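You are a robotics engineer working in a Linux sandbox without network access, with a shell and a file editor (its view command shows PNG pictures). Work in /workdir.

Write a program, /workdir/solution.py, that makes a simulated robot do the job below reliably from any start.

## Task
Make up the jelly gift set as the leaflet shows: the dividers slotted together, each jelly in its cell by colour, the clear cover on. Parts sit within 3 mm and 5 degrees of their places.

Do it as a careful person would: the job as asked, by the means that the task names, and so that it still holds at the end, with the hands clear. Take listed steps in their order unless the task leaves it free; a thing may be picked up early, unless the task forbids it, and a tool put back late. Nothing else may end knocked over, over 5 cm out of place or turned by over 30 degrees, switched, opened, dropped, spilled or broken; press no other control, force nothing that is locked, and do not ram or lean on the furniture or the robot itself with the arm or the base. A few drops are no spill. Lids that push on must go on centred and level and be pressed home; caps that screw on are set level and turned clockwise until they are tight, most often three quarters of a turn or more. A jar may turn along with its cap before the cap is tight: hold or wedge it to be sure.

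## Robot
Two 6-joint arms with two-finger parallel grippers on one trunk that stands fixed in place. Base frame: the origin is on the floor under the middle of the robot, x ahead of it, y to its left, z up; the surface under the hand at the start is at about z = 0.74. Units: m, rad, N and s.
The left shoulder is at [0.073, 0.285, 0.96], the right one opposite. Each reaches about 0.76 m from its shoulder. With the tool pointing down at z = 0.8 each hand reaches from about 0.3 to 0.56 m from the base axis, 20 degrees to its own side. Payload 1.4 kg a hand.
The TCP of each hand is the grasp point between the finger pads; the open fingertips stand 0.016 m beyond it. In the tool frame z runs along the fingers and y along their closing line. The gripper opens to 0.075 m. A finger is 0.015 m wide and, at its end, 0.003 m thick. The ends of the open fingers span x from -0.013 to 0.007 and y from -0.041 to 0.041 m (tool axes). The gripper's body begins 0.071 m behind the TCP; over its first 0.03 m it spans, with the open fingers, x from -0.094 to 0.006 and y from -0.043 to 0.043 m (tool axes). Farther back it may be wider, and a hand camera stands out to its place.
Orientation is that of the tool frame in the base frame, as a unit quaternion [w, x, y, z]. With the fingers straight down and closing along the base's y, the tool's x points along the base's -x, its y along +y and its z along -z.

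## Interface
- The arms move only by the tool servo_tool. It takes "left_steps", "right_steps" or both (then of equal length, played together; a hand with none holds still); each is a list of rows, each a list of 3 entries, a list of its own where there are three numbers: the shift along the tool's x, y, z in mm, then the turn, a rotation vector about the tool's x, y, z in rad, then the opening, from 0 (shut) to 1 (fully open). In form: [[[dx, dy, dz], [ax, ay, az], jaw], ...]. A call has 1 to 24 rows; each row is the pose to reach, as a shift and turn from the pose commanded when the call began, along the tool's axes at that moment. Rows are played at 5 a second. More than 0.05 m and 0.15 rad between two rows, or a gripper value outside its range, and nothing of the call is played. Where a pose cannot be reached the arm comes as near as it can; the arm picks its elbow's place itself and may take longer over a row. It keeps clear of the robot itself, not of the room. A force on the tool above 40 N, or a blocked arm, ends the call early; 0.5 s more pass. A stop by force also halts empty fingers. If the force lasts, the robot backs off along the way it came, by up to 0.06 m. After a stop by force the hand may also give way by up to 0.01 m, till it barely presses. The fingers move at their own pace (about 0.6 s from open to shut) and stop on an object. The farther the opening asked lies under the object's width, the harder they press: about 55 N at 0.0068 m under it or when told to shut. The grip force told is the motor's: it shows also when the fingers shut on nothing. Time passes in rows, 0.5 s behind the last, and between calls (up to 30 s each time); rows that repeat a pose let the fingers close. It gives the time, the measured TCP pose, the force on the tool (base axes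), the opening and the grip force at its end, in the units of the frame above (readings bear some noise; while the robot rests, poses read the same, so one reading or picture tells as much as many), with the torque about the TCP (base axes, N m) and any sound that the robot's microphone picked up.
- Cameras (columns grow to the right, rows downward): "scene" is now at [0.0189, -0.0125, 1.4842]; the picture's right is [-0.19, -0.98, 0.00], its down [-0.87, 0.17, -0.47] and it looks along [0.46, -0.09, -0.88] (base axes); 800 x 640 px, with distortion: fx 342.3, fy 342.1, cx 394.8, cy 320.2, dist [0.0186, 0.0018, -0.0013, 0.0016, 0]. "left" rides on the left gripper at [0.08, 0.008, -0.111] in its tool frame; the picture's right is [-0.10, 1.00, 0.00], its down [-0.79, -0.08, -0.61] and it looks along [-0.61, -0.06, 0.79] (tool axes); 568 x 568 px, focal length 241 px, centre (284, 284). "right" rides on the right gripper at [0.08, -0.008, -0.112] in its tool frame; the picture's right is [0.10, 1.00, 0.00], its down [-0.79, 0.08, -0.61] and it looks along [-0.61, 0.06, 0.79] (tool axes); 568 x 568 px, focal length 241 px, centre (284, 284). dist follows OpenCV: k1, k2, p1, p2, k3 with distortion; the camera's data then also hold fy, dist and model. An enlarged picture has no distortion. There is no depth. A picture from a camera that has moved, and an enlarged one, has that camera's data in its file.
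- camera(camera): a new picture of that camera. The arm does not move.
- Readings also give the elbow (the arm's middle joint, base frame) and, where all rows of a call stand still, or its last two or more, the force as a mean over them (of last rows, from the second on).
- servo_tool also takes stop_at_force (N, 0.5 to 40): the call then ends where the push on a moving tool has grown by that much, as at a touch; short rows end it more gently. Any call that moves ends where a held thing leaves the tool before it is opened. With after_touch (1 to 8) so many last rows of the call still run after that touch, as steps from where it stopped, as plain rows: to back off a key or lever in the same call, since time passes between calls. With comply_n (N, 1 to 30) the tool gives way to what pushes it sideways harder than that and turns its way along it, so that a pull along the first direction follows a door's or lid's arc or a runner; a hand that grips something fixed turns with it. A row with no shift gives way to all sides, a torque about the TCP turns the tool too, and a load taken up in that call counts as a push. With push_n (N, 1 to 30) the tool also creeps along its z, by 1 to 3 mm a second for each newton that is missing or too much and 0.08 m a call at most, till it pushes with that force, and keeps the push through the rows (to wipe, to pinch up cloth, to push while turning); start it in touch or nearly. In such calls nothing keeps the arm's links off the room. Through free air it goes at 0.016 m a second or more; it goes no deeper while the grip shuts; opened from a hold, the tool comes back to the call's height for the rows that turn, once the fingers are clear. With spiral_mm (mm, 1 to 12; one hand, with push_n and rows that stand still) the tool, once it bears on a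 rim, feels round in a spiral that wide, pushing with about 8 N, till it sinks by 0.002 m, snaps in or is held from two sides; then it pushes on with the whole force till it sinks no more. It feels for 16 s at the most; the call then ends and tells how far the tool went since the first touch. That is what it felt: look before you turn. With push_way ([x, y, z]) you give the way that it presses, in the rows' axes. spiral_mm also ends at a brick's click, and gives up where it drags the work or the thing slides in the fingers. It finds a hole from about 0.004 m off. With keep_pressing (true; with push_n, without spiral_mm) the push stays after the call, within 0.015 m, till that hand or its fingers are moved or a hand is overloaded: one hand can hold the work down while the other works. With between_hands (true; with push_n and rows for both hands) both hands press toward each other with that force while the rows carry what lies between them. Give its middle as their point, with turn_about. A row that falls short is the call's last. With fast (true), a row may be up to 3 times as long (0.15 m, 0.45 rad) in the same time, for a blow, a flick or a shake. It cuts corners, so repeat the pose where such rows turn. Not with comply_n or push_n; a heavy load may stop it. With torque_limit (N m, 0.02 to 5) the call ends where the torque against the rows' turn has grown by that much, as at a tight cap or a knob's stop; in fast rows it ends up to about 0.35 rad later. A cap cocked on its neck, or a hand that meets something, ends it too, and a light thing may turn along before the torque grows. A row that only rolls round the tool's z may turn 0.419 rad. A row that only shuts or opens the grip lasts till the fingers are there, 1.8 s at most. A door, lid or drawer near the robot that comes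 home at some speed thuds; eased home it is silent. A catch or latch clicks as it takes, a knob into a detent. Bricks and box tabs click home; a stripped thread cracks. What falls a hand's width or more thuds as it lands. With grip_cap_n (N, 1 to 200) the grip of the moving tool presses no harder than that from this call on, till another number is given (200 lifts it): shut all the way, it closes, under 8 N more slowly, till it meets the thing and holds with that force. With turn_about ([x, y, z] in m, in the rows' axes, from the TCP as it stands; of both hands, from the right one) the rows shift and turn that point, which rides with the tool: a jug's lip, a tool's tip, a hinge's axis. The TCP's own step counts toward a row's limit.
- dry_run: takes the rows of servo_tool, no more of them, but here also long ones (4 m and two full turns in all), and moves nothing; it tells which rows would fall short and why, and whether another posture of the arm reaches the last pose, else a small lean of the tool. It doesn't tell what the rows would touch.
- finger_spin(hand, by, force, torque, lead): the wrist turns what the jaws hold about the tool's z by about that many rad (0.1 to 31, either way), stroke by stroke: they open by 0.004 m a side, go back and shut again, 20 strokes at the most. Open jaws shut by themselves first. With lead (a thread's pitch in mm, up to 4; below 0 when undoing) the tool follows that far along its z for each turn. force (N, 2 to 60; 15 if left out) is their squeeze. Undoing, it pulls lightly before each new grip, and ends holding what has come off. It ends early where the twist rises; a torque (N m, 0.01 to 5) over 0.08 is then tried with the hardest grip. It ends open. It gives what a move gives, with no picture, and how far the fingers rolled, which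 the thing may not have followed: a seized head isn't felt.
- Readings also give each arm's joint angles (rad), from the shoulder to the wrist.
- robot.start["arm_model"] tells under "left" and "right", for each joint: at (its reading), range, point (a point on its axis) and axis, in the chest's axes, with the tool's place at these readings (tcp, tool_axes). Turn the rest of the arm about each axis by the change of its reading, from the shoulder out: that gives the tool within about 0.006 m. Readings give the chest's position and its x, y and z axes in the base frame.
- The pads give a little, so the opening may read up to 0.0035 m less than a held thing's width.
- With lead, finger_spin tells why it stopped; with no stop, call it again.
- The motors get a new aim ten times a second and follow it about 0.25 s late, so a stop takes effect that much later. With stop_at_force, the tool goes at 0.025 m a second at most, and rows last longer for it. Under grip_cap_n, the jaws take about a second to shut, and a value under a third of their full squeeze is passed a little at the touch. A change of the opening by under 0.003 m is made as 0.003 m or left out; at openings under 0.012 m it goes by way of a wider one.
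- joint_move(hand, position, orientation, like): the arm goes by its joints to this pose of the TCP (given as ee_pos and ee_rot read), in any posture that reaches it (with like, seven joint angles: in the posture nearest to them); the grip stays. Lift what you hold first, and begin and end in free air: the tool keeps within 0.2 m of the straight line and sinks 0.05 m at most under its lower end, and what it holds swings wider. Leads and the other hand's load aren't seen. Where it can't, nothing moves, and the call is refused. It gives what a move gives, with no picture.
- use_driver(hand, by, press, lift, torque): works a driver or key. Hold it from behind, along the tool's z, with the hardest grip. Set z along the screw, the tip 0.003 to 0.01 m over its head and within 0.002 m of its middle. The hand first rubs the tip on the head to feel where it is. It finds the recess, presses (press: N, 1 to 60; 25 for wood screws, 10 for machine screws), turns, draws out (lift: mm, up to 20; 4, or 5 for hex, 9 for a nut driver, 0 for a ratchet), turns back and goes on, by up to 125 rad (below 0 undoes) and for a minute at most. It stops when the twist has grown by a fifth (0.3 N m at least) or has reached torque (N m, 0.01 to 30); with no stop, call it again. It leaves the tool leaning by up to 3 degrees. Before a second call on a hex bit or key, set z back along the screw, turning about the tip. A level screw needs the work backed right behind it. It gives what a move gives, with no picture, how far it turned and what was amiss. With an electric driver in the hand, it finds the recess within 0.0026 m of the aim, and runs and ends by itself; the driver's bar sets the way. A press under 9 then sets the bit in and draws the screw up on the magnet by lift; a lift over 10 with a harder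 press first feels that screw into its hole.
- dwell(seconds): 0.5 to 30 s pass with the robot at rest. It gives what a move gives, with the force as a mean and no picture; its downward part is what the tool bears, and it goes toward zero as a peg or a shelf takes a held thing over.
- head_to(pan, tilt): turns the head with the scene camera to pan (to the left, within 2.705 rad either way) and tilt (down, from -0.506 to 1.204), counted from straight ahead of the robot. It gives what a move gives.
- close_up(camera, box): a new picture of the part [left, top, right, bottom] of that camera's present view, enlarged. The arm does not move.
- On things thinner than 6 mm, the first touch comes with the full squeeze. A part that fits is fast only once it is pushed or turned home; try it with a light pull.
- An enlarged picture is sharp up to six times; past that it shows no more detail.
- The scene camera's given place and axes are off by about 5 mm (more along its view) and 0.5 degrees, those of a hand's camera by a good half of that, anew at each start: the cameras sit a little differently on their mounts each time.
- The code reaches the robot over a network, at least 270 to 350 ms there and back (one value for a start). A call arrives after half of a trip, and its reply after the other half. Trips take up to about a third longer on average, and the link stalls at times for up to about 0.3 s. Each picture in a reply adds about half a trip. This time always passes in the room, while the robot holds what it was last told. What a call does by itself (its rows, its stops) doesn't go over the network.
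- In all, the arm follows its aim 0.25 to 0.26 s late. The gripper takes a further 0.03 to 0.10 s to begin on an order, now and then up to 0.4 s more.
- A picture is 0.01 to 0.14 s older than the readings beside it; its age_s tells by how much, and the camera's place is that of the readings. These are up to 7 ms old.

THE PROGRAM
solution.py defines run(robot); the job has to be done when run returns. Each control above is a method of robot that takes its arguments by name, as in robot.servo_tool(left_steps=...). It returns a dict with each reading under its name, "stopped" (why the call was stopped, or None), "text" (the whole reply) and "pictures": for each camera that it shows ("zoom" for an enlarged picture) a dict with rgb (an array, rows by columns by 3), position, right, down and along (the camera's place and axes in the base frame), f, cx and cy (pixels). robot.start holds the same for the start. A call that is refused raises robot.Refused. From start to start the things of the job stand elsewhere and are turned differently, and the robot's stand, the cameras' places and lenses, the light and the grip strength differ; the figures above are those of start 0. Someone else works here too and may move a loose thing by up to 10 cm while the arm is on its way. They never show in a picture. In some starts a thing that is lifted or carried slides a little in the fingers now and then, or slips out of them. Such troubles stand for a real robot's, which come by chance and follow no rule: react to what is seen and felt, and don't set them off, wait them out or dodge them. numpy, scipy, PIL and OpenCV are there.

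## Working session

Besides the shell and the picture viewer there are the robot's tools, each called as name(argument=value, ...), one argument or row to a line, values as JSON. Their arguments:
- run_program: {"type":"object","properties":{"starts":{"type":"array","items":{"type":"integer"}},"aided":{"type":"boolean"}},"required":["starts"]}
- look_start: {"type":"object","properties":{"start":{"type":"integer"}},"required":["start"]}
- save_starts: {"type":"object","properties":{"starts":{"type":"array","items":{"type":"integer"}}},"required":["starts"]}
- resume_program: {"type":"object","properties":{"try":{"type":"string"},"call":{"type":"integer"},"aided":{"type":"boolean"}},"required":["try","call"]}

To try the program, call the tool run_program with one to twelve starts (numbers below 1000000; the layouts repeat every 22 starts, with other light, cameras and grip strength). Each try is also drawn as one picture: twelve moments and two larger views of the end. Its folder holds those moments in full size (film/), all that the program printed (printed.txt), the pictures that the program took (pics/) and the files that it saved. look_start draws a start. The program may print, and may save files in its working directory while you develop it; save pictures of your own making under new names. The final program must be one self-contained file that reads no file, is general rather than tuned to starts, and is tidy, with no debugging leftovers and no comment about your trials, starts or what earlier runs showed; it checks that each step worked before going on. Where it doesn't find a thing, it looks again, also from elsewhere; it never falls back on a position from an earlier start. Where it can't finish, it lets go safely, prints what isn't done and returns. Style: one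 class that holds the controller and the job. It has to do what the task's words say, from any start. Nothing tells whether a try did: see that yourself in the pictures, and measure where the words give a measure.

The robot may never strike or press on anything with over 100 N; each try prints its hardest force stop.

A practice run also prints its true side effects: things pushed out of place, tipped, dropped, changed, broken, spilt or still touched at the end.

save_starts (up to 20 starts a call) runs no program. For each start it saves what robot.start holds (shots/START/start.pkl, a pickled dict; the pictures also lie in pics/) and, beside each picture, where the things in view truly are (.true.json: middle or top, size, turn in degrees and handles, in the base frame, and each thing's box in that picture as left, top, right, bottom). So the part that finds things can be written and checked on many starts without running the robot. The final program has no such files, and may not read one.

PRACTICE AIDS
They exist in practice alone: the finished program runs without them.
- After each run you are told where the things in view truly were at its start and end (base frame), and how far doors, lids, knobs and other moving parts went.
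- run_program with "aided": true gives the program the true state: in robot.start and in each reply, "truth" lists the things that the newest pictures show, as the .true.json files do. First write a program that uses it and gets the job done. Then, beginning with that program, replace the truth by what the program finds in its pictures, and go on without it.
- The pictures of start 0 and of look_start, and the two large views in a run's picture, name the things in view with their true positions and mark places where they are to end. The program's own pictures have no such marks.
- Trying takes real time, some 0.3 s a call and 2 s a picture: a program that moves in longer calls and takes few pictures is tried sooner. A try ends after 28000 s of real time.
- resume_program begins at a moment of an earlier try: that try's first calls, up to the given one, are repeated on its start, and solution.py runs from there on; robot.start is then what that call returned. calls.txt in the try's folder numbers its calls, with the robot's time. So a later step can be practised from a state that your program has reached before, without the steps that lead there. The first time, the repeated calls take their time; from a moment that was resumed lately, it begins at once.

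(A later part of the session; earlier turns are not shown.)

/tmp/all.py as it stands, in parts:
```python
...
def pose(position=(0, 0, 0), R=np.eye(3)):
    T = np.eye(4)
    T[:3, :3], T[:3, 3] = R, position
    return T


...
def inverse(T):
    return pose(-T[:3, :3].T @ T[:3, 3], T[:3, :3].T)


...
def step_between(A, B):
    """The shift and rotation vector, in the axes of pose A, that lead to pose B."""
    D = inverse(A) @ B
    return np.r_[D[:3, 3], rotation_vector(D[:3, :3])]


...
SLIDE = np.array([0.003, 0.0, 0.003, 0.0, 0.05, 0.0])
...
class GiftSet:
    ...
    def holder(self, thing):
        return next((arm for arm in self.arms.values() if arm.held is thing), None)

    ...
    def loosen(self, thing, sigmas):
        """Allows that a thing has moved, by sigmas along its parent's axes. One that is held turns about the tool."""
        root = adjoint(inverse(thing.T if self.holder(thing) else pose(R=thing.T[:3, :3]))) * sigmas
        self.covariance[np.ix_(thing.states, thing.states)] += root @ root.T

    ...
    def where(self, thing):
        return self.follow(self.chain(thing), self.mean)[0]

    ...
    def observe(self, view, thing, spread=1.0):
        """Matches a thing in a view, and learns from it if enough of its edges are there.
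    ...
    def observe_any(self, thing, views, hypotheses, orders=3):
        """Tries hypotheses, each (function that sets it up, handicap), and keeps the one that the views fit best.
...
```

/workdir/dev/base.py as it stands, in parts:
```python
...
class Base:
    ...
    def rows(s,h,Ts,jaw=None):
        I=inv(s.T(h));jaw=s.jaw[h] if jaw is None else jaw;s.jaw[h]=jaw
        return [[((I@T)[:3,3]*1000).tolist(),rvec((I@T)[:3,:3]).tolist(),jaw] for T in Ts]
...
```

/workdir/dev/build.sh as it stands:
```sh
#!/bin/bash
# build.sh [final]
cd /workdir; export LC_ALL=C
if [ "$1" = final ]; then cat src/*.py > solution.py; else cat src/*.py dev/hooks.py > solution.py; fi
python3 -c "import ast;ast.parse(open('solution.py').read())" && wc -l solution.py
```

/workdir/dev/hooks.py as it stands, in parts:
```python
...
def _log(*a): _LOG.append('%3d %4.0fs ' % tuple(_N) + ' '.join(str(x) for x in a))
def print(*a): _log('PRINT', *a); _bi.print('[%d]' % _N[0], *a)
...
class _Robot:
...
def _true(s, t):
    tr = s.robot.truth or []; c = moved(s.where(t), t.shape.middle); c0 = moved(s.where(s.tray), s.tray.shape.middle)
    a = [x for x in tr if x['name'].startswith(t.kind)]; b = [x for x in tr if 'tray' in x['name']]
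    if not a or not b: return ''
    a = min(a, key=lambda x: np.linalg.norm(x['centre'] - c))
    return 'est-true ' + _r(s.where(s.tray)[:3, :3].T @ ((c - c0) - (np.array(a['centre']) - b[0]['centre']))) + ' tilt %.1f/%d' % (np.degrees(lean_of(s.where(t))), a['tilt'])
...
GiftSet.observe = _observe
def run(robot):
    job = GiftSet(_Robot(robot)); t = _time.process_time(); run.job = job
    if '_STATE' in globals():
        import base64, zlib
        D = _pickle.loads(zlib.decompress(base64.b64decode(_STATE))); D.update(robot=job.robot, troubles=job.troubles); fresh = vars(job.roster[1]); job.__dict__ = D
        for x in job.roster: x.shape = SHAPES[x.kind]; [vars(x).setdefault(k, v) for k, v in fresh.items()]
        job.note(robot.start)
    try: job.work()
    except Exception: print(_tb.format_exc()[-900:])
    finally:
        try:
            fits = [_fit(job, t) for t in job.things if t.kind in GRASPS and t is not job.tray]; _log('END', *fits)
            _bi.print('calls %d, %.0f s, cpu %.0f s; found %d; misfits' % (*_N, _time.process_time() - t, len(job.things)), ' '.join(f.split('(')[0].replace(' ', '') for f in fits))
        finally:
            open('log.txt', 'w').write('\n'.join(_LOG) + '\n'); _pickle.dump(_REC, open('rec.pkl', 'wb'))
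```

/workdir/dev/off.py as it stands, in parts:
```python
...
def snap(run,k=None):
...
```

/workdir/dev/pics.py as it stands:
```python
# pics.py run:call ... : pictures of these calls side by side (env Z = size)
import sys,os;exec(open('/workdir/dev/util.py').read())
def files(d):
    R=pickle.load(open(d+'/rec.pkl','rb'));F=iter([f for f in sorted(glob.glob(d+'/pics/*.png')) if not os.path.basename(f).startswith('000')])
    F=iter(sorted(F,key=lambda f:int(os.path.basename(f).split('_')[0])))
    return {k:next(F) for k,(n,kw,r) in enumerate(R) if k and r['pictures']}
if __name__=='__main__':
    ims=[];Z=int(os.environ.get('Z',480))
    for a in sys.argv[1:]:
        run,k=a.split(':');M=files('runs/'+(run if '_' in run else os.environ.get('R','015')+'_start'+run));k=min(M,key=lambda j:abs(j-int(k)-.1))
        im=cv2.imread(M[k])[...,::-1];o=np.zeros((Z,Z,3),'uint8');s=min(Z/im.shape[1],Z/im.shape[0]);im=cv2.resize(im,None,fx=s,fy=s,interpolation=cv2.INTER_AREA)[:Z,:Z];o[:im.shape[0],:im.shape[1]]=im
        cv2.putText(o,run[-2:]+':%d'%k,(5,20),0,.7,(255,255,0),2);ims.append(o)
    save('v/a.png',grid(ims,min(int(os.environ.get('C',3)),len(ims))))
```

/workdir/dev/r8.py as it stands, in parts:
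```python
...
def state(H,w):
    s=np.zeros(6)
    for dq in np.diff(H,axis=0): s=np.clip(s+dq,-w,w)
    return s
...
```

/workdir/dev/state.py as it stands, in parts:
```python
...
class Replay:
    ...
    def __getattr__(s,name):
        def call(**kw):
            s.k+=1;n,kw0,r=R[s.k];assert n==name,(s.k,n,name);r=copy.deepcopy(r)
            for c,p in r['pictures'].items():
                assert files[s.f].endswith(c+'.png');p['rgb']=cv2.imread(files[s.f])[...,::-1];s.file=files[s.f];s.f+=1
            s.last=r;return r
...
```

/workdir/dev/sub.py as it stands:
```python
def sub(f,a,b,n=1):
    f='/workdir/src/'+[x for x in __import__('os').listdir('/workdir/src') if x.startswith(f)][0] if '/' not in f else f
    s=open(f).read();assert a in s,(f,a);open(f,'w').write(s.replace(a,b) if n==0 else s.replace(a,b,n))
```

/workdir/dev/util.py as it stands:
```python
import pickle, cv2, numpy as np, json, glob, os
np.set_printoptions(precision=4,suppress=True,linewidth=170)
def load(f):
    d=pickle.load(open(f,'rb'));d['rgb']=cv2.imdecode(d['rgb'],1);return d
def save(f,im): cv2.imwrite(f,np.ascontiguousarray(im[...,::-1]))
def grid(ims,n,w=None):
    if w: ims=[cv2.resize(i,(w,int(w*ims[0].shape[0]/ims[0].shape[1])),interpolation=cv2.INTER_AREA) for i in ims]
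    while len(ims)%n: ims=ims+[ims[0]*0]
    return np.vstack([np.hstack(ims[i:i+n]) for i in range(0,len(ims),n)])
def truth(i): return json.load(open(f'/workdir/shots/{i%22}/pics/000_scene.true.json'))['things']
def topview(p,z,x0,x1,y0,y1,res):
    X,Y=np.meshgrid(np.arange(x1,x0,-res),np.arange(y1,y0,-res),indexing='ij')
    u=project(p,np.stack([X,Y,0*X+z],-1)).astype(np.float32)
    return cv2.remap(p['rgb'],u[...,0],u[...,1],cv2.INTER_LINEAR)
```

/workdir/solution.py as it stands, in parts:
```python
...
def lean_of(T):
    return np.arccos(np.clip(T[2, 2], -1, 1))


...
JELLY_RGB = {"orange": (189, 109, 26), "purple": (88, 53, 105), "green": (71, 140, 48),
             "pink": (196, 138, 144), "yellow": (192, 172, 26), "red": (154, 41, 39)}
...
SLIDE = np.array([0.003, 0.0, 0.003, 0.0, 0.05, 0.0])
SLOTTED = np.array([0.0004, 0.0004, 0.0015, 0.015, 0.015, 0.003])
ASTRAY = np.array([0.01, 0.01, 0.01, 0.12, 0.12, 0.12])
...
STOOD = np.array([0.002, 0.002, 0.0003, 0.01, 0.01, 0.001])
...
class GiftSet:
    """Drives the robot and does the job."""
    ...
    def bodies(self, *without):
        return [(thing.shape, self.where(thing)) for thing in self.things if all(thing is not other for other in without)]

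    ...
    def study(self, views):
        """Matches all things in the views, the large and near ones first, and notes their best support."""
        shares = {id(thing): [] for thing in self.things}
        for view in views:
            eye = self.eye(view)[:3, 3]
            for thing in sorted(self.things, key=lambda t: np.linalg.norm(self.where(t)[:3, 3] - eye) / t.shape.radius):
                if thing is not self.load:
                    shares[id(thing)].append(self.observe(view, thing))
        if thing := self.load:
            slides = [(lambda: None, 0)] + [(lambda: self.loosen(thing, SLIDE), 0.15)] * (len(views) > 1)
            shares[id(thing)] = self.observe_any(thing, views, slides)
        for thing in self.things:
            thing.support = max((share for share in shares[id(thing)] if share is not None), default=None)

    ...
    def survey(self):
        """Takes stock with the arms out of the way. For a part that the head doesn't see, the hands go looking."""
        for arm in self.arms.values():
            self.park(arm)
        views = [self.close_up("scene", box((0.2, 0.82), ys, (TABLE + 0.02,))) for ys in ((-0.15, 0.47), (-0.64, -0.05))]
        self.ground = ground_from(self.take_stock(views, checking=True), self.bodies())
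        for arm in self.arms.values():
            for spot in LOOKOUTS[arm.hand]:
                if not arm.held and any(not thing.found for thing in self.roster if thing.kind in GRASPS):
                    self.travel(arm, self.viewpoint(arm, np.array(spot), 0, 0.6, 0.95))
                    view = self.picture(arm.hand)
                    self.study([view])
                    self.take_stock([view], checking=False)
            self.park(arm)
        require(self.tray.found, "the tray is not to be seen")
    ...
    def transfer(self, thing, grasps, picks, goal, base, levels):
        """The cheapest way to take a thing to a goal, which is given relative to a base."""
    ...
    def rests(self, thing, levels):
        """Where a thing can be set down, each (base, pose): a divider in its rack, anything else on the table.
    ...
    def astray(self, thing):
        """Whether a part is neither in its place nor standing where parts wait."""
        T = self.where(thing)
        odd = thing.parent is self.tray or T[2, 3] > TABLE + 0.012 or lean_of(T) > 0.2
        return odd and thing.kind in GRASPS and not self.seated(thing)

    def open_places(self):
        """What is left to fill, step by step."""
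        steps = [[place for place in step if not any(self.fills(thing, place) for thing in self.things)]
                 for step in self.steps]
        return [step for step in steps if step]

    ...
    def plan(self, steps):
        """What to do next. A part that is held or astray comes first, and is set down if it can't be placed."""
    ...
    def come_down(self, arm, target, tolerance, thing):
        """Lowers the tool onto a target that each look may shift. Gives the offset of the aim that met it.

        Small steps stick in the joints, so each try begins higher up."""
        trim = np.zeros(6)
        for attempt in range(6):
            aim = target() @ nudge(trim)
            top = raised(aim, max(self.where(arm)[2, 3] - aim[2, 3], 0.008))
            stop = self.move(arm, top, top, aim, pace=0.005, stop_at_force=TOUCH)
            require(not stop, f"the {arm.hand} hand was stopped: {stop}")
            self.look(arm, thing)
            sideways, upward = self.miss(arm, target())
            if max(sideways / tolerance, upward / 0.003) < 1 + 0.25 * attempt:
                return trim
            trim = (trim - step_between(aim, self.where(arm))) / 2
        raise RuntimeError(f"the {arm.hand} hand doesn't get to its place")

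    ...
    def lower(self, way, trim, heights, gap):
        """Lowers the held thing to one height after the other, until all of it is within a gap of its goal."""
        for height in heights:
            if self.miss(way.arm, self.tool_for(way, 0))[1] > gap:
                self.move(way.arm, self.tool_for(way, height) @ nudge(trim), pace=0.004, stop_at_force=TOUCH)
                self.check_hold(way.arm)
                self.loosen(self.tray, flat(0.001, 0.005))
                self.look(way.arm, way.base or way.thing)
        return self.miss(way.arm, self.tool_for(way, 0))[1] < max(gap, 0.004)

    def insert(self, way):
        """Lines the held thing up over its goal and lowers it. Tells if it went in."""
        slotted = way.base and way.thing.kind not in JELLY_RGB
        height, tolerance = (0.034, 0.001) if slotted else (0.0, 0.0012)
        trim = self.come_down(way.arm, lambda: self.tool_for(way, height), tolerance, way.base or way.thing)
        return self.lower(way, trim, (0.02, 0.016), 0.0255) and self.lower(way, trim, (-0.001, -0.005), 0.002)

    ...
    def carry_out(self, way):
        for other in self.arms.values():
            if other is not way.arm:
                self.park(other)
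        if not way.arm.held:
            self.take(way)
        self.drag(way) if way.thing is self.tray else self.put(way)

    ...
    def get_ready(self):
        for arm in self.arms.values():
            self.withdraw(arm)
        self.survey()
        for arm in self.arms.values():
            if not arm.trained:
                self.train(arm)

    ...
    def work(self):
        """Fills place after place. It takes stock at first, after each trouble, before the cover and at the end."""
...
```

```bash
cd /workdir && python3 - <<'E'
exec(open('/workdir/dev/sub.py').read())
sub('/workdir/dev/hooks.py','''    job = GiftSet(_Robot(robot)); t''','''    job = GiftSet.__new__(GiftSet) if '_STATE' in globals() else GiftSet(_Robot(robot)); t''')
sub('/workdir/dev/hooks.py','''D.update(robot=job.robot, troubles=job.troubles); fresh = vars(job.roster[1]);''','''D.update(robot=_Robot(robot), troubles=(RuntimeError, robot.Refused)); fresh = dict(accepted=False);''')
E
dev/build.sh; cat dev/state_018_start51.py >> solution.py; cut -c1-50 /tmp/fake.txt | grep -v "made up" | tr '\n' ';' | head -c 1500
```

```text
1489 solution.py
calls 428, 483 s, cpu 25 s; found 21; misfits co0.;calls 870, 517 s, cpu 28 s; found 21; misfits co0.;calls 1310, 501 s, cpu 28 s; found 21; misfits co0;calls 1749, 492 s, cpu 26 s; found 21; misfits co0;calls 2183, 483 s, cpu 25 s; found 21; misfits co0;calls 2617, 477 s, cpu 25 s; found 21; misfits co0;calls 3057, 506 s, cpu 26 s; found 21; misfits co0;calls 3490, 508 s, cpu 22 s; found 21; misfits co0;calls 3913, 459 s, cpu 22 s; found 21; misfits co0;calls 4349, 482 s, cpu 26 s; found 21; misfits co0;calls 4768, 454 s, cpu 25 s; found 21; misfits co0;calls 5194, 477 s, cpu 24 s; found 21; misfits co0;calls 5621, 478 s, cpu 22 s; found 21; misfits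 co0;calls 6056, 487 s, cpu 25 s; found 21; misfits co0;calls 6481, 488 s, cpu 24 s; found 21; misfits co0;calls 6908, 482 s, cpu 22 s; found 21; misfits co0;calls 7348, 495 s, cpu 25 s; found 21; misfits co0;calls 7778, 490 s, cpu 22 s; found 21; misfits co0;LIMIT 8193 [ 0.2   1.04  0.58  1.51  1.92 -1.6 ];LIMIT 8193 [ 0.2   1.04  0.58  1.51  1.92 -1.6 ];LIMIT 8193 [ 0.2   1.04  0.58  1.51  1.91 -1.53];LIMIT 8193 [ 0.21  1.04  0.58  1.51  1.89 -1.46];LIMIT 8193 [ 0.21  1.04  0.58  1.51  1.88 -1.39];LIMIT 8193 [ 0.22  1.04  0.58  1.51  1.86 -1.32];LIMIT 8193 [ 0.22  1.04  0.58  1.51  1.85 -1.25];LIMIT 8193 [ 0.22  1.04  0.58  1.5   1.84 -1.18];LIMIT 8193 [ 0.23  1.04  0.58  1.5   1.82 -1.12];LIMIT 8193 [ 0.23  1.04  0.58  1.5   1.81 -1.05];LIMIT 8193 [ 0.24  1.04  0.58  1.5   1.79 -0.98];LIMIT 8193 [ 0.24  1.04  0.58  1.5   1.78 -
```

resume_program(
  try="018_start51",
  call=346,
  aided=true,
)

```text
start 51: the program ran to its end; ended at 2104 s after 879 calls; force stops 0; side effects: taster wafers was pushed out of place; taster yokan was pushed out of place; picture: runs/020_start51/film.png
truly, at the start (base frame, m): wooden gift tray middle [0.518, -0.04, 0.757], turned -95.0 degrees; long divider middle [0.338, -0.04, 0.762], turned -80.0 degrees; long divider middle [0.373, -0.034, 0.762], turned -80.0 degrees; short divider middle [0.291, 0.232, 0.762], turned -88.0 degrees; short divider middle [0.327, 0.233, 0.762], turned -88.0 degrees; short divider middle [0.363, 0.235, 0.762], turned -88.0 degrees; orange jelly middle [0.298, -0.288, 0.762], turned -112.0 degrees; purple jelly middle [0.339, -0.195, 0.762], turned -100.0 degrees; green jelly middle [0.576, -0.248, 0.762], turned -35.0 degrees; pink jelly middle [0.302, -0.393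, 0.762], turned -59.0 degrees; yellow jelly middle [0.511, -0.421, 0.762], turned -67.0 degrees; red jelly middle [0.59, -0.389, 0.762], turned 89.0 degrees; red jelly middle [0.436, -0.502, 0.762], turned -79.0 degrees; yellow jelly middle [0.435, -0.412, 0.762], turned -84.0 degrees; pink jelly middle [0.469, -0.233, 0.762], turned 149.0 degrees; green jelly middle [0.348, -0.464, 0.762], turned -80.0 degrees
truly, at the end (base frame, m): wooden gift tray middle [0.557, -0.065, 0.757], turned -95.0 degrees; long divider middle [0.584, -0.068, 0.76], turned -95.0 degrees; long divider middle [0.531, -0.063, 0.76], turned -95.0 degrees; short divider middle [0.558, -0.065, 0.76], turned 175.0 degrees; short divider middle [0.562, -0.012, 0.76], turned -5.0 degrees; short divider middle [0.553, -0.119, 0.76], turned 175.0 degrees; orange jelly middle [0.619, 0.009, 0.768], turned -95.0 degrees; purple jelly middle [0.501, -0.088, 0.768], turned 82.0 degrees; green jelly middle [0.608, -0.098, 0.768], turned -4.0 degrees; pink jelly middle [0.511, 0.019, 0.768], turned 94.0 degrees; yellow jelly middle [0.565, 0.014, 0.768], turned 17.0 degrees; red jelly middle [0.554, -0.092, 0.768], turned 57.0 degrees; red jelly middle [0.56, -0.039, 0.768], turned 12.0 degrees; yellow jelly middle [0.55, -0.147, 0.768], turned -30.0 degrees; pink jelly middle [0.603, -0.151, 0.768], turned 143.0 degrees; green jelly middle [0.505, -0.035, 0.768], turned 54.0 degrees
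[1] row 1 steps farther than a row can; nothing moved
[14] the right hand was stopped: stopped in row 11 (right hand): the force on the tool changed by as much as was asked; the commanded pose now lies on the row's line, as far along as the tool got
[71] the right arm was stopped on its way: stopped in row 8 (right hand): the held thing left the tool; the commanded pose is now the measured one
[315] the cover doesn't go in
[453] the cover doesn't go in
[575] the cover doesn't go in
[609] the left hand doesn't get to its place
[643] the left hand doesn't get to its place
[676] the left hand doesn't get to its place
[709] the left hand doesn't get to its place
[742] the left hand doesn't get to its place
[794] the orange is not where it should be
[878] The gift set is made up.
calls 878, 2103 s, cpu 331 s; found 21; misfits co0.15 sh0.38 sh0.12 sh0.07 lo0.16 lo0.05 or0.45 or0.12 pu0.18 pu0.68 gr0.57 gr0.47 pi0.52 pi0.35 ye0.29 ye0.49 re0.36 re0.32
```

```bash
cd /workdir && W=150 dev/L 020_start51 0 82 | uniq | grep -v 'miss.* ih' | head -100
```

```text
1 servo r 24 (13.5 181.5 -48.5) F(1 2 -1) w43.5 
1 PRINT row 1 steps farther than a row can; nothing moved
2 servo r 15 (-21.3 94.6 -33.3) F(-1 -0 -1) w43.5 
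3 servo r 24 (249.0 -263.1 -103.7) F(-2 -0 -2) w43.5 
4 servo r 24 (218.4 -270.2 -62.1) F(-3 2 -1) w43.5 
5 servo r 4 (7.3 -36.1 0.7) F(2 -1 -1) w43.5 
7 SURVEY missing []
7 WAY red right cost 1.8 tilt 11 from (332 -562 879) to (518 -70 746) 
8 servo r 5 (-5.4 30.8 1.5) F(-2 2 -2) w43.5 
9 servo r 24 (73.6 348.8 -6.6) F(-4 -0 -1) w43.5 
10 servo r 14 (-14.4 202.0 18.7) F(-2 -1 -1) w43.5 
13 see slr tr66/62/82 re*74/91/76
14 servo r 16 (27.2 -2.6 49.4) F(-6 -4 4) w43.5 STOP11 the force on the tool cha
14 PRINT the right hand was stopped: STOP11 the force on the tool cha
15 servo r 8 (-14.9 -0.2 -37.3) F(2 1 -1) w43.5 
16 servo r 24 (251.2 -278.2 -114.5) F(5 -1 -1) w43.5 
17 servo r 18 (122.4 -193.3 -35.4) F(1 -2 -1) w43.5 
19 SURVEY missing []
19 WAY red right cost 4.9 tilt 12 from (299 -579 881) to (518 -69 746) 
20 servo r 3 (0.6 -0.1 -0.6) F(0 -1 -1) w43.5 
21 servo r 24 (65.9 341.0 -12.1) F(-5 -0 -0) w43.5 
22 servo r 18 (197.0 172.0 -40.0) F(-3 -3 -1) w43.5 
25 see slr tr71/66/73 re*89/90/95
26 servo r 15 (19.4 -2.6 50.4) F(-4 -1 -1) w43.5 
29 see slr tr56/50/75 re*80/92/88
30 servo r 7 (1.0 -0.6 -0.3) F(-2 -1 -0) w43.5 
33 see slr tr55/51/73 re*88/76/94
34 servo r 7 (0.8 -0.1 -0.3) F(-2 -1 0) w43.5 
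37 see slr tr56/52/73 re*94/88/80
38 servo r 1 (0.0 0.0 0.0) F(-3 -0 0) w51.4 
39 servo r 8 (-16.3 3.0 -36.7) F(0 -1 -1) w51.4 
40 see r tr77 re'92
40 FIT re 0.16(0.1 -0.4 0.2)0.4 et (-0.0 -0.1 0.2) tilt 0.4/0
40 WAY yellow right cost 1.1 tilt 15 from (424 -416 788) to (513 -123 746) 
41 servo r 21 (-185.2 -316.7 60.1) F(2 0 1) w56.5 
42 see r tr29 ye87
43 servo r 13 (11.6 1.0 38.4) F(-0 2 1) w56.5 
44 see r ye92
44 miss (1.9 2.7)
45 servo r 1 (0.0 0.0 0.0) F(-0 0 2) w43.9 
46 see r ye*88
47 servo r 7 (-19.2 -1.4 -60.8) F(2 -1 -1) w43.9 
48 servo r 22 (10.2 312.5 -10.4) F(-0 1 -1) w43.9 
51 see slr tr77/72/75 ye*86/91/91
52 servo r 16 (16.2 1.6 52.8) F(0 -0 0) w43.9 
55 see slr tr63/59/73 ye*85/93/91
56 servo r 7 (0.6 0.6 0.1) F(1 0 -0) w43.9 
59 see slr tr66/57/69 ye*90/83/94
60 servo r 1 (0.0 0.0 0.0) F(-1 -1 -0) w50.8 
61 servo r 8 (-12.0 -1.7 -38.9) F(0 0 -1) w50.8 
62 see r tr74 ye'90
62 FIT ye 0.38(1.0 0.6 0.2)0.3 et (-0.3 -0.7 0.2) tilt 0.4/0
62 WAY pink right cost 1.5 tilt 25 from (295 -392 787) to (475 43 746) 
63 servo r 24 (310.6 -100.3 -86.5) F(2 -0 -0) w55.9 
64 servo r 3 (-6.6 -11.8 4.9) F(2 -0 -0) w55.9 
65 see r pi89
66 servo r 13 (16.9 -2.4 36.6) F(0 -0 1) w55.9 
67 see r pi74
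67 miss (1.0 1.0)
68 servo r 1 (0.0 0.0 -0.0) F(0 1 0) w43.7 
69 see r pi*64
70 servo r 7 (-27.2 3.3 -55.5) F(-0 -0 -1) w43.5 
71 servo r 24 (350.9 120.3 -182.3) F(2 0 -0) w30.7 STOP8 the held thing left the t
71 PRINT the right arm was stopped on its way: STOP8 the held thing left the t
72 servo r 1 (0.0 -0.0 0.0) F(1 0 1) w42.6 
73 servo r 7 (-14.4 0.9 -37.1) F(0 -0 -0) w42.6 
74 servo r 24 (-83.9 -227.3 -73.1) F(-0 0 -2) w42.6 
75 servo r 11 (22.9 -26.4 -58.6) F(0 -1 1) w42.6 
80 find pink 1 [70, 85, 90] (383 -304 762) et (-1.5 -4.0 0.2) tilt 0.0/0
80 SURVEY missing []
80 WAY pink right cost 1.4 tilt 25 from (382 -300 787) to (475 44 746) 
81 servo r 24 (-2.5 81.6 182.4) F(-3 0 0) w55.6 
82 servo r 16 (26.1 98.8 71.5) F(-1 -1 -0) w55.6 
```

View /workdir/runs/020_start51/film.png

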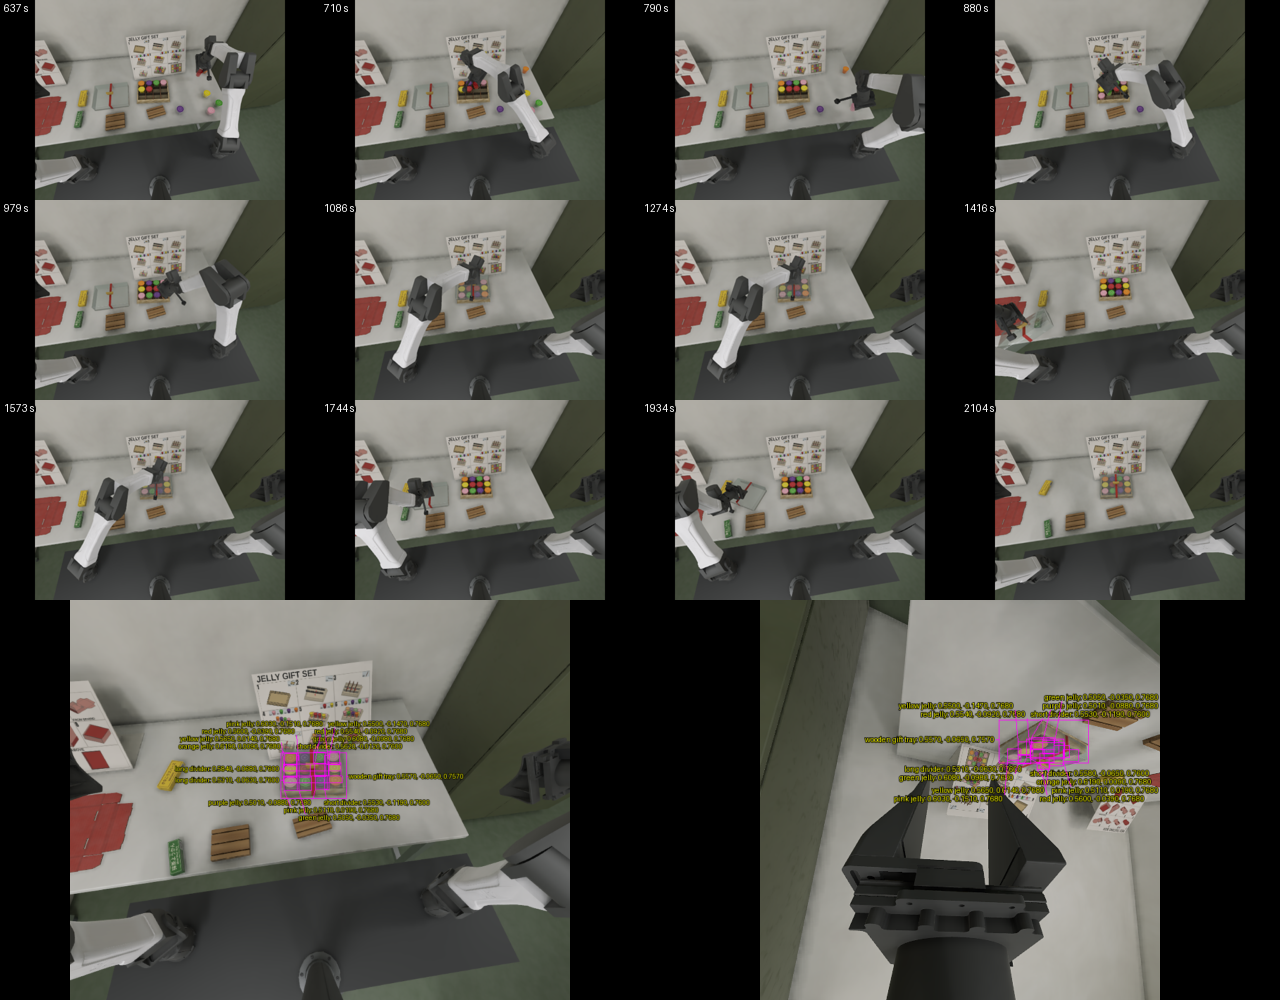

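```bash
cd /workdir && (python3 dev/replay.py runs/020_start51 >/tmp/rp.txt 2>&1 &); W=160 dev/L 020_start51 160 262 | uniq | grep -vE 'servo.*F\(-?[0-4] -?[0-4] -?[0-4]\) w[0-9.]* $' | sed 's/et (.*//' | head -70; dev/L 020_start51 262 900 'WAY|PRINT|find'
```

```text
160 see r or*36
166 see slr tr65/72/64 or*94/34
170 see slr tr60/67/62 or'39 or*90/17
170 miss (1.3 0.9) h0.6 ih (1.3 0.0 1.3)(-0.1 0.3 0.2) 
174 see slr tr63/69/58 or'36 or*92/19
174 miss (0.4 0.3) h0.2 ih (1.3 0.0 1.3)(-0.0 0.3 0.1) 
177 see r tr63 or'32 or'93 pu'43 re'40
177 FIT or 0.17(0.2 -0.3 0.3)0.4 
181 SURVEY missing []
181 WAY cover left cost 3.0 tilt 35 from (514 255 812) to (521 -42 746) 
183 see l tr36 co78
185 see l tr34 co84 or'27 pu'12
185 miss (1.3 0.9)
187 see l tr33 co*85 or'28 pu'10
192 see srl tr54/61/81 co*85/51/79 or'44
196 see srl tr58/56/79 co*85/49/75
196 miss (6.5 4.2) h32.3 ih (-0.5 -0.7 1.0)(0.2 0.2 -0.4) 
200 see srl tr59/55/73 co*47/71/85 re'43
200 miss (2.6 2.2) h32.8 ih (-0.5 -0.7 0.9)(0.2 0.2 -0.4) 
204 see srl tr57/51/76 co*34/74/83 pu'44 re'42
204 miss (1.6 0.7) h33.8 ih (-0.5 -0.7 0.9)(0.2 0.2 -0.4) 
205 servo l 7 (-0.4 -0.9 0.1) F(6 -5 -1) w45.8 
208 see srl tr55/54/75 co*42/80/83 re'39
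208 miss (1.7 4.0) h30.9 ih (-0.5 -0.7 0.9)(0.2 0.2 -0.4) 
208 miss (1.7 31.2) h30.9 ih (-0.5 -0.7 0.9)(0.2 0.2 -0.4) 
212 see srl tr60/52/77 co*19/58/32 pu'35 re'33 re'42
212 miss (2.4 23.8) h22.2 ih (-0.3 -0.7 -0.5)(0.2 1.3 -0.4) 
213 servo l 8 (12.6 -0.3 18.8) F(-0 1 7) w45.8 
216 see srl tr57/61/82 co*20/55/23 or'26 pu'38 re'30
216 miss (3.1 5.1) h3.1 ih (-0.6 -0.7 -0.4)(0.2 1.7 -0.4) 
217 servo l 4 (3.2 -0.7 4.0) F(-5 5 8) w45.8 
220 see srl tr61/62/18 co*23/59/25 or'20 re'25
220 miss (3.3 4.9) h2.2 ih (-0.6 -0.7 -0.6)(0.2 2.0 -0.4) 
225 see srl tr51/64/77 co*33/61/33
229 see srl tr53/53/80 co*60/34/8 re'42
229 miss (3.8 2.4) h33.2 ih (-0.6 -0.7 -0.4)(0.2 2.0 -0.4) 
233 see srl tr56/55/77 co*8/60/30 re'43
233 miss (3.6 2.3) h33.0 ih (-0.6 -0.7 -0.4)(0.2 2.0 -0.4) 
237 see srl tr52/57/82 co*10/60/31 or'42 re'39
237 miss (2.1 1.6) h33.6 ih (-0.6 -0.7 -0.5)(0.2 2.0 -0.4) 
241 see srl tr56/56/68 co*57/31/10 re'36
241 miss (1.1 0.5) h34.2 ih (-0.6 -0.7 -0.5)(0.2 2.0 -0.4) 
241 miss (1.1 34.0) h34.2 ih (-0.6 -0.7 -0.5)(0.2 2.0 -0.4) 
245 see srl tr57/60/79 co*31/59/30 or'33 pu'42 re'30
245 miss (2.2 20.6) h19.8 ih (-0.6 -0.7 -0.6)(0.2 2.0 -0.4) 
249 see srl tr61/69/86 co*35/62/24 or'18 pu'42 re'28
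249 miss (2.4 4.9) h3.5 ih (-0.6 -0.7 -0.5)(0.2 2.3 -0.4) 
250 servo l 4 (3.5 -0.3 3.6) F(-2 1 8) w45.8 
253 see srl tr58/65/81 co*56/28/8 or'16 pu'37 re'28 re'42
253 miss (3.4 4.2) h1.7 ih (-0.6 -0.7 -0.5)(0.2 2.4 -0.4) 
258 see srl tr53/67/74 co*63/32/22
262 see srl tr55/53/77 co*10/66/31 re'39
262 miss (4.0 2.4) h33.2 ih (-0.6 -0.7 -0.6)(0.2 2.4 -0.4) 
315 PRINT the cover doesn't go in
320 WAY cover left cost 2.4 tilt 12 from (300 471 880) to (526 -47 746) 
453 PRINT the cover doesn't go in
458 WAY cover left cost 4.5 tilt 12 from (300 471 880) to (539 -59 746) 
575 PRINT the cover doesn't go in
580 WAY cover left cost 1.8 tilt 12 from (301 470 879) to (520 220 740) TABLE
609 PRINT the left hand doesn't get to its place
614 WAY cover left cost 1.9 tilt 12 from (301 470 880) to (540 200 740) TABLE
643 PRINT the left hand doesn't get to its place
647 WAY cover left cost 1.9 tilt 12 from (301 469 880) to (520 260 740) TABLE
676 PRINT the left hand doesn't get to its place
680 WAY cover left cost 1.9 tilt 12 from (303 469 878) to (540 220 740) TABLE
709 PRINT the left hand doesn't get to its place
713 WAY cover left cost 1.8 tilt 12 from (301 469 880) to (520 280 740) TABLE
742 PRINT the left hand doesn't get to its place
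746 WAY cover left cost 1.9 tilt 12 from (301 469 881) to (540 300 740) TABLE
788 WAY orange left cost 5.2 tilt 45 from (611 7 792) to (616 2 747) 
794 PRINT the orange is not where it should be
801 find orange 1 [86, 90, 89] (616 4 768) et (0.8 -0.1 -0.0) tilt 0.0/0
801 WAY orange right cost 5.2 tilt 45 from (612 1 792) to (617 3 746) 
835 WAY cover left cost 7.5 tilt 45 from (538 301 811) to (555 -71 746) 
878 PRINT The gift set is made up.
```

```bash
cd /workdir && for d in runs/01[5-8]_*; do awk '/WAY cover/{c=1;n=$0} c&&/servo/&&/ 1 \(/{if(!p){print FILENAME, $NF; p=1}}' $d/log.txt; done | sed 's/runs.//; s/_start/:/; s/.log.txt//' | awk '{a[substr($2,1,3)]=a[substr($2,1,3)]" "$1} END{for(k in a)print k,a[k]}'; rm -f v/a.png; R=020 C=3 Z=520 python3 dev/pics.py 51:205 51:207 51:208 51:217 51:219 51:220
```

```text
w13  015:34 016:23 016:30 016:33 017:28 017:30 017:36 017:39 017:40 017:41 017:42 017:43 018:45 018:46 018:47 018:49 018:50 018:52 018:54 018:55
w45  015:31 016:35 017:26 017:29 017:38 018:44 018:48 018:53
w46  017:37
```

View /workdir/v/a.png

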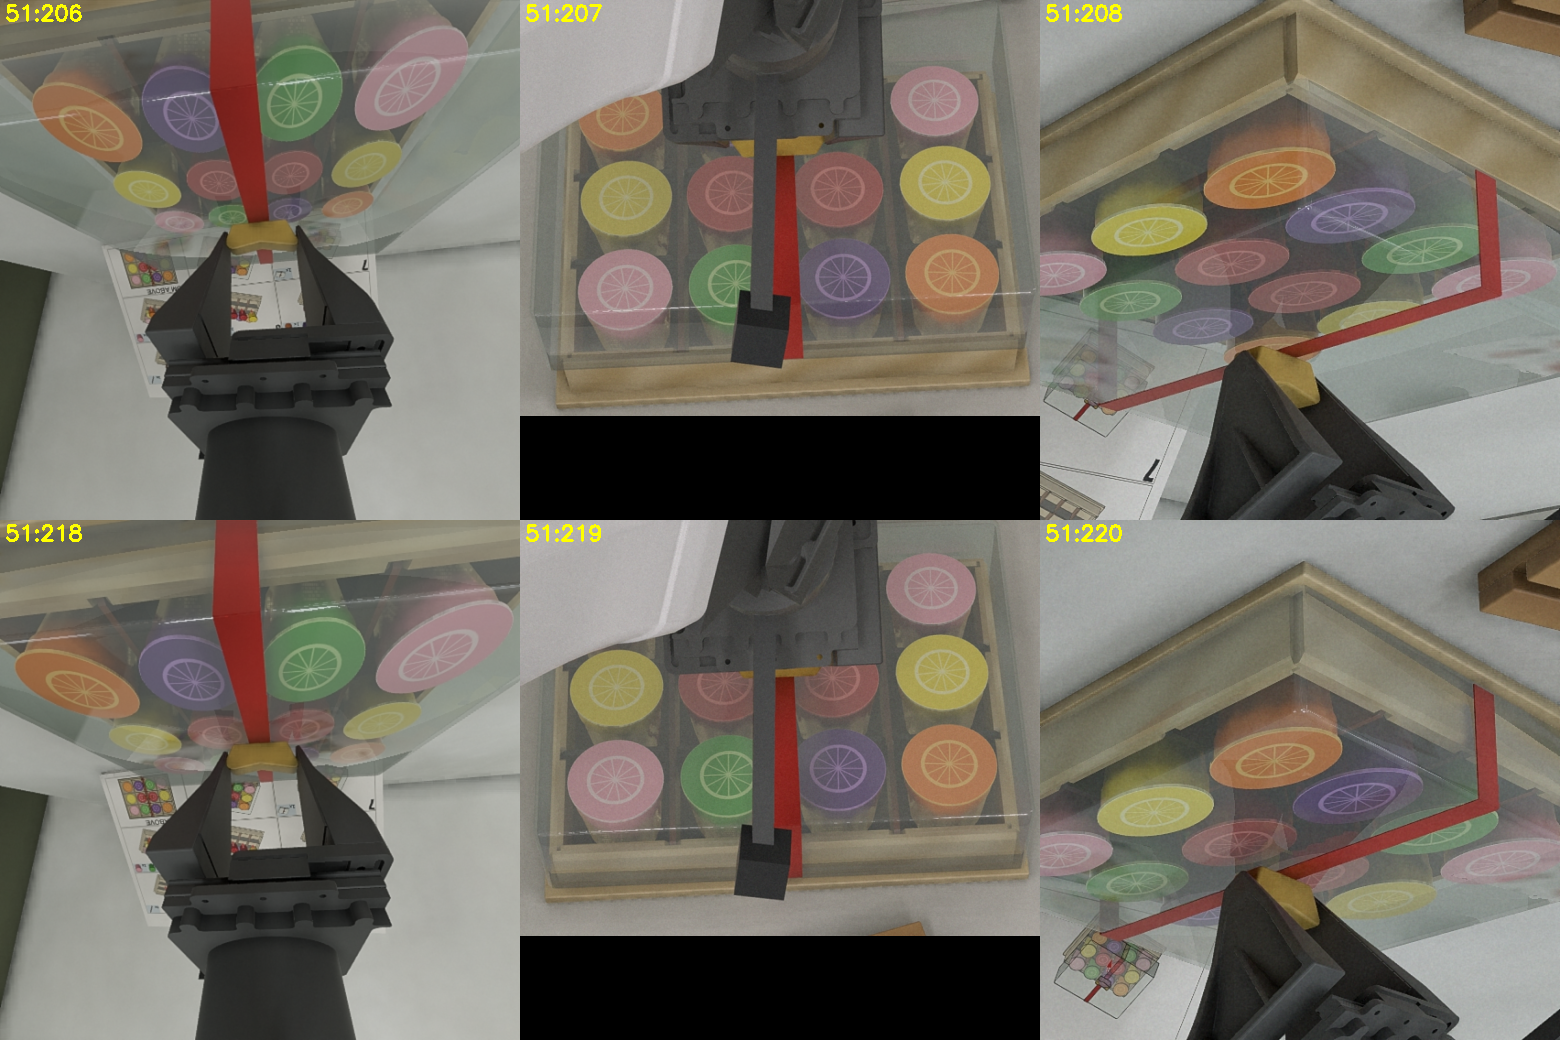

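```bash
cd /workdir && sleep 120; cat /tmp/rp.txt | tail -2 | cut -c1-100; cat > dev/c6.py <<'E'
exec(open('/workdir/dev/off.py').read())
run=sys.argv[1]
for k in map(int,sys.argv[2:]):
    job,v,tr=snap(run,k);t=job.load;arm=job.holder(t);m,C=job.mean.copy(),job.covariance.copy();G0=inverse(job.where(arm))@job.where(t)
    for name,s in (('none',np.zeros(6)),('slide',SLIDE),('slide2',SLIDE*2),('all',np.array([.003,.002,.003,.03,.05,.03]))):
        job.mean,job.covariance=m.copy(),C.copy();job.observe_any(t,job.views,[(lambda:job.loosen(t,s),0)])
        G=inverse(job.where(arm))@job.where(t);d=step_between(pose(),G@inverse(G0));e=step_between(job.where(job.tray)@arm.way.goal,job.where(t))
        mm,CC=job.mean.copy(),job.covariance.copy();sh=[]
        for u in job.views: sh.append(job.observe(u,t));job.mean,job.covariance=mm.copy(),CC.copy()
        print(k,name,[s and int(100*s) for s in sh],'inhand',np.round(d[:3]*1e3,1),np.round(np.degrees(d[3:]),1),'goal',np.round(e[:3]*1e3,1),np.round(np.degrees(e[3:]),1))
E
ls /tmp/snap_020*; python3 dev/c6.py 020_start51 192 200 208 212 216 220 229
```

```text
calls 4, 661 s, cpu 0 s; found 21; misfits co99.27 sh0.35 sh0.08 sh0.09 lo0.14 lo0.07 or0.42 or139.9
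/tmp/snap_020_start51.pklTraceback (most recent call last):
  File "/workdir/dev/c6.py", line 4, in <module>
    job,v,tr=snap(run,k);t=job.load;arm=job.holder(t);m,C=job.mean.copy(),job.covariance.copy();G0=inverse(job.where(arm))@job.where(t)
             ~~~~^^^^^^^
  File "<string>", line 35, in snap
KeyError: 192
```

```bash
cd /workdir && python3 - <<'E'
for f in ('dev/replay.py','dev/state.py'):
    s=open(f).read()
    s=s.replace("            s.k+=1;n,kw0","            rows=kw.get('left_steps') or kw.get('right_steps')\n            if rows and np.linalg.norm(rows[0][0])>50: raise KeyError('refused')\n            s.k+=1;n,kw0");open(f,'w').write(s)
E
time python3 dev/replay.py runs/020_start51 2>&1 | tail -1 | cut -c1-60; python3 dev/c6.py 020_start51 192 200 208 212 216 220 229
```

```text
calls 878, 2103 s, cpu 439 s; found 21; misfits co0.15 sh0.3
192 none [48, 79, 84] inhand [-0. -0.  0.] [ 0. -0. -0.] goal [-0.8 -5.3 52.4] [-0.6  0.4 -0.4]
192 slide [55, 80, 83] inhand [-0.1 -0.  -0.1] [ 0.  0. -0.] goal [-0.8 -5.3 52.5] [-0.7  0.4 -0.4]
192 slide2 [57, 80, 83] inhand [-0.1 -0.  -0.1] [ 0. -0. -0.] goal [-0.8 -5.3 52.5] [-0.7  0.4 -0.4]
192 all [59, 80, 83] inhand [-0.1 -0.1 -0.1] [-0.1  0.  -0. ] goal [-0.8 -5.3 52.5] [-0.7  0.4 -0.4]
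200 none [37, 72, 85] inhand [ 0. -0.  0.] [0. 0. 0.] goal [-1.1 -2.  32.7] [-0.3  0.2 -0.2]
200 slide [45, 73, 84] inhand [ 0.1 -0.  -0.1] [ 0. -0.  0.] goal [-1.1 -2.1 32.7] [-0.2  0.2 -0.2]
200 slide2 [45, 72, 84] inhand [ 0.1 -0.   0. ] [ 0.  -0.1  0. ] goal [-1.1 -2.  32.6] [-0.2  0.2 -0.2]
200 all [48, 75, 84] inhand [ 0.1 -0.1 -0. ] [ 0.  -0.   0.1] goal [-1.  -2.1 32.7] [-0.3  0.2 -0.2]
208 none [41, 80, 83] inhand [ 0. -0.  0.] [ 0. -0.  0.] goal [-1.2 -1.2 30.6] [-0.1  0.2  0. ]
208 slide [42, 80, 83] inhand [-0. -0.  0.] [0. 0. 0.] goal [-1.2 -1.2 30.6] [-0.2  0.2  0. ]
208 slide2 [42, 80, 84] inhand [-0.  -0.   0.1] [0. 0. 0.] goal [-1.2 -1.1 30.6] [-0.2  0.2  0. ]
208 all [40, 81, 83] inhand [ 0.1 -0.1 -0.1] [ 0.1 -0.1  0. ] goal [-1.1 -1.2 30.6] [-0.1  0.2 -0.1]
212 none [9, 59, 32] inhand [-0. -0. -0.] [-0.  0.  0.] goal [ 1.5 -1.1 21.9] [-0.8 -0.3  0.2]
212 slide [9, 59, 32] inhand [-0. -0. -0.] [-0.  0.  0.] goal [ 1.5 -1.1 21.9] [-0.8 -0.3  0.2]
212 slide2 [9, 60, 32] inhand [-0. -0.  0.] [-0.  0.  0.] goal [ 1.5 -1.1 21.9] [-0.8 -0.3  0.2]
212 all [39, 79, 83] inhand [-0.6 -0.2  0.7] [-1.4 -0.2  1.5] goal [-0.7  0.1 21.7] [-0.6  1.7 -0.1]
216 none [5, 56, 23] inhand [-0. -0.  0.] [-0.  0.  0.] goal [ 2.3 -0.6  2.9] [-0.3 -0.8  0.3]
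216 slide [5, 55, 23] inhand [-0. -0.  0.] [-0.  0.  0.] goal [ 2.3 -0.6  2.9] [-0.3 -0.8  0.3]
216 slide2 [5, 56, 22] inhand [ 0. -0.  0.] [-0.  0.  0.] goal [ 2.3 -0.6  2.9] [-0.3 -0.8  0.3]
216 all [43, 75, 80] inhand [-0.6 -0.   0.8] [-1.4 -0.2  1.3] goal [0.  0.6 2.6] [-0.1  1.1  0.1]
220 none [3, 59, 24] inhand [-0.  0.  0.] [-0.  0. -0.] goal [ 2.6 -0.6  2.1] [-0.3 -1.1  0.3]
220 slide [5, 59, 24] inhand [-0.  0.  0.] [-0.  0. -0.] goal [ 2.6 -0.6  2.1] [-0.3 -1.1  0.3]
220 slide2 [5, 59, 24] inhand [-0.  0.  0.] [-0.  0. -0.] goal [ 2.6 -0.6  2.1] [-0.3 -1.1  0.3]
220 all [48, 70, 81] inhand [-0.7 -0.1  0.9] [-1.3 -0.2  1.3] goal [0.5 0.7 1.9] [-0.1  0.7  0. ]
229 none [8, 60, 33] inhand [ 0. -0. -0.] [-0. -0.  0.] goal [-1.3 -2.9 32.8] [-0.3  0.3 -0.3]
229 slide [10, 61, 33] inhand [ 0.  -0.  -0.1] [-0. -0.  0.] goal [-1.3 -2.9 32.8] [-0.3  0.3 -0.3]
229 slide2 [8, 62, 31] inhand [ 0.  -0.  -0.1] [-0. -0.  0.] goal [-1.3 -2.9 32.8] [-0.3  0.3 -0.3]
229 all [32, 78, 83] inhand [-0.6 -0.2  0.7] [-1.3 -0.2  1.3] goal [-3.4 -1.7 32.6] [-0.1  2.2 -0.6]
real	6m40.817s
user	7m10.568s
sys	0m9.848s
```

```bash
cd /workdir && grep -v LIMIT /tmp/fake.txt | grep -v "^calls" | cut -d' ' -f2- | sort | uniq -c; python3 - <<'E'
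exec(open('/workdir/dev/sub.py').read())
sub('6','''SLOTTED = ''','''TWIST = np.array([0.003, 0.002, 0.003, 0.03, 0.05, 0.03])
SLOTTED = ''')
sub('7a','''            slides = [(lambda: None, 0)] + [(lambda: self.loosen(thing, SLIDE), 0.15)] * (len(views) > 1)
            shares[id(thing)] = self.observe_any(thing, views, slides)
''','''            slid = partial(self.loosen, thing, TWIST if thing.kind == "cover" else SLIDE)
            shares[id(thing)] = self.observe_any(thing, views, [(lambda: None, 0)] + [(slid, 0.15)] * (len(views) > 1))
''')
sub('7a','''checking=True), self.bodies())''','''checking=True), self.bodies(self.load))''')
sub('9','upward / 0.003) <','upward / max(tolerance, 0.003)) <')
sub('9','< max(gap, 0.004)','< max(gap, 0.008)')
sub('9','''        slotted = way.base and way.thing.kind not in JELLY_RGB
        height, tolerance = (0.034, 0.001) if slotted else (0.0, 0.0012)
''','''        height, tolerance = (0.008, 0.006) if not way.base else (0.0, 0.0012) if way.thing.kind in JELLY_RGB else (0.034, 0.001)
''')
sub('/workdir/dev/hooks.py','def run(robot):','''def _lay(job, rng):
    """practice set-up: gently lays a jelly on its side somewhere"""
    t = [x for x in job.things if x.kind in JELLY_RGB][rng.integers(12)]
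    for step in range(rng.integers(1, 3)):
        levels = job.levels(t); tipped, job.tipped = job.tipped, lambda x: True
        grasps, picks = job.picks(t, levels); rests = [r for _, r in job.rests(t, levels) if lean_of(r) > 1 and r[1, 3] < -0.15]; del job.tipped
        ways = [w for w in (job.transfer(t, grasps, picks, r, None, levels) for r in rests) if w.cost < 14]
        if ways: job.carry_out(ways[rng.integers(len(ways))])
    _log('LAID', t.kind, _true(job, t)); t.found = False
    return t
def _lay_test(job):
    rng = np.random.default_rng(int(job.robot.start['right_ee_pos'][0] * 1e4)); job.get_ready()
    for n in range(_LAY):
        t = _lay(job, rng); job.get_ready()
        for k in range(4):
            if not job.astray(t): break
            try: job.carry_out(job.plan(job.open_places()))
            except job.troubles as e: print(e); job.get_ready()
        print('stood' if not job.astray(t) else 'NOT STOOD', k, _true(job, t))
def run(robot):''')
sub('/workdir/dev/hooks.py',"    try: job.work()","    try: _lay_test(job) if '_LAY' in globals() else job.work()")
E
dev/build.sh; python3 dev/fake.py 0 | tail -2 | cut -c1-60; echo "_LAY = 3" >> solution.py
```

```text
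     22 The gift set is made up.
1508 solution.py
[428] The gift set is made up.
calls 428, 483 s, cpu 21 s; found 21; misfits co0.00 sh0.00 
```

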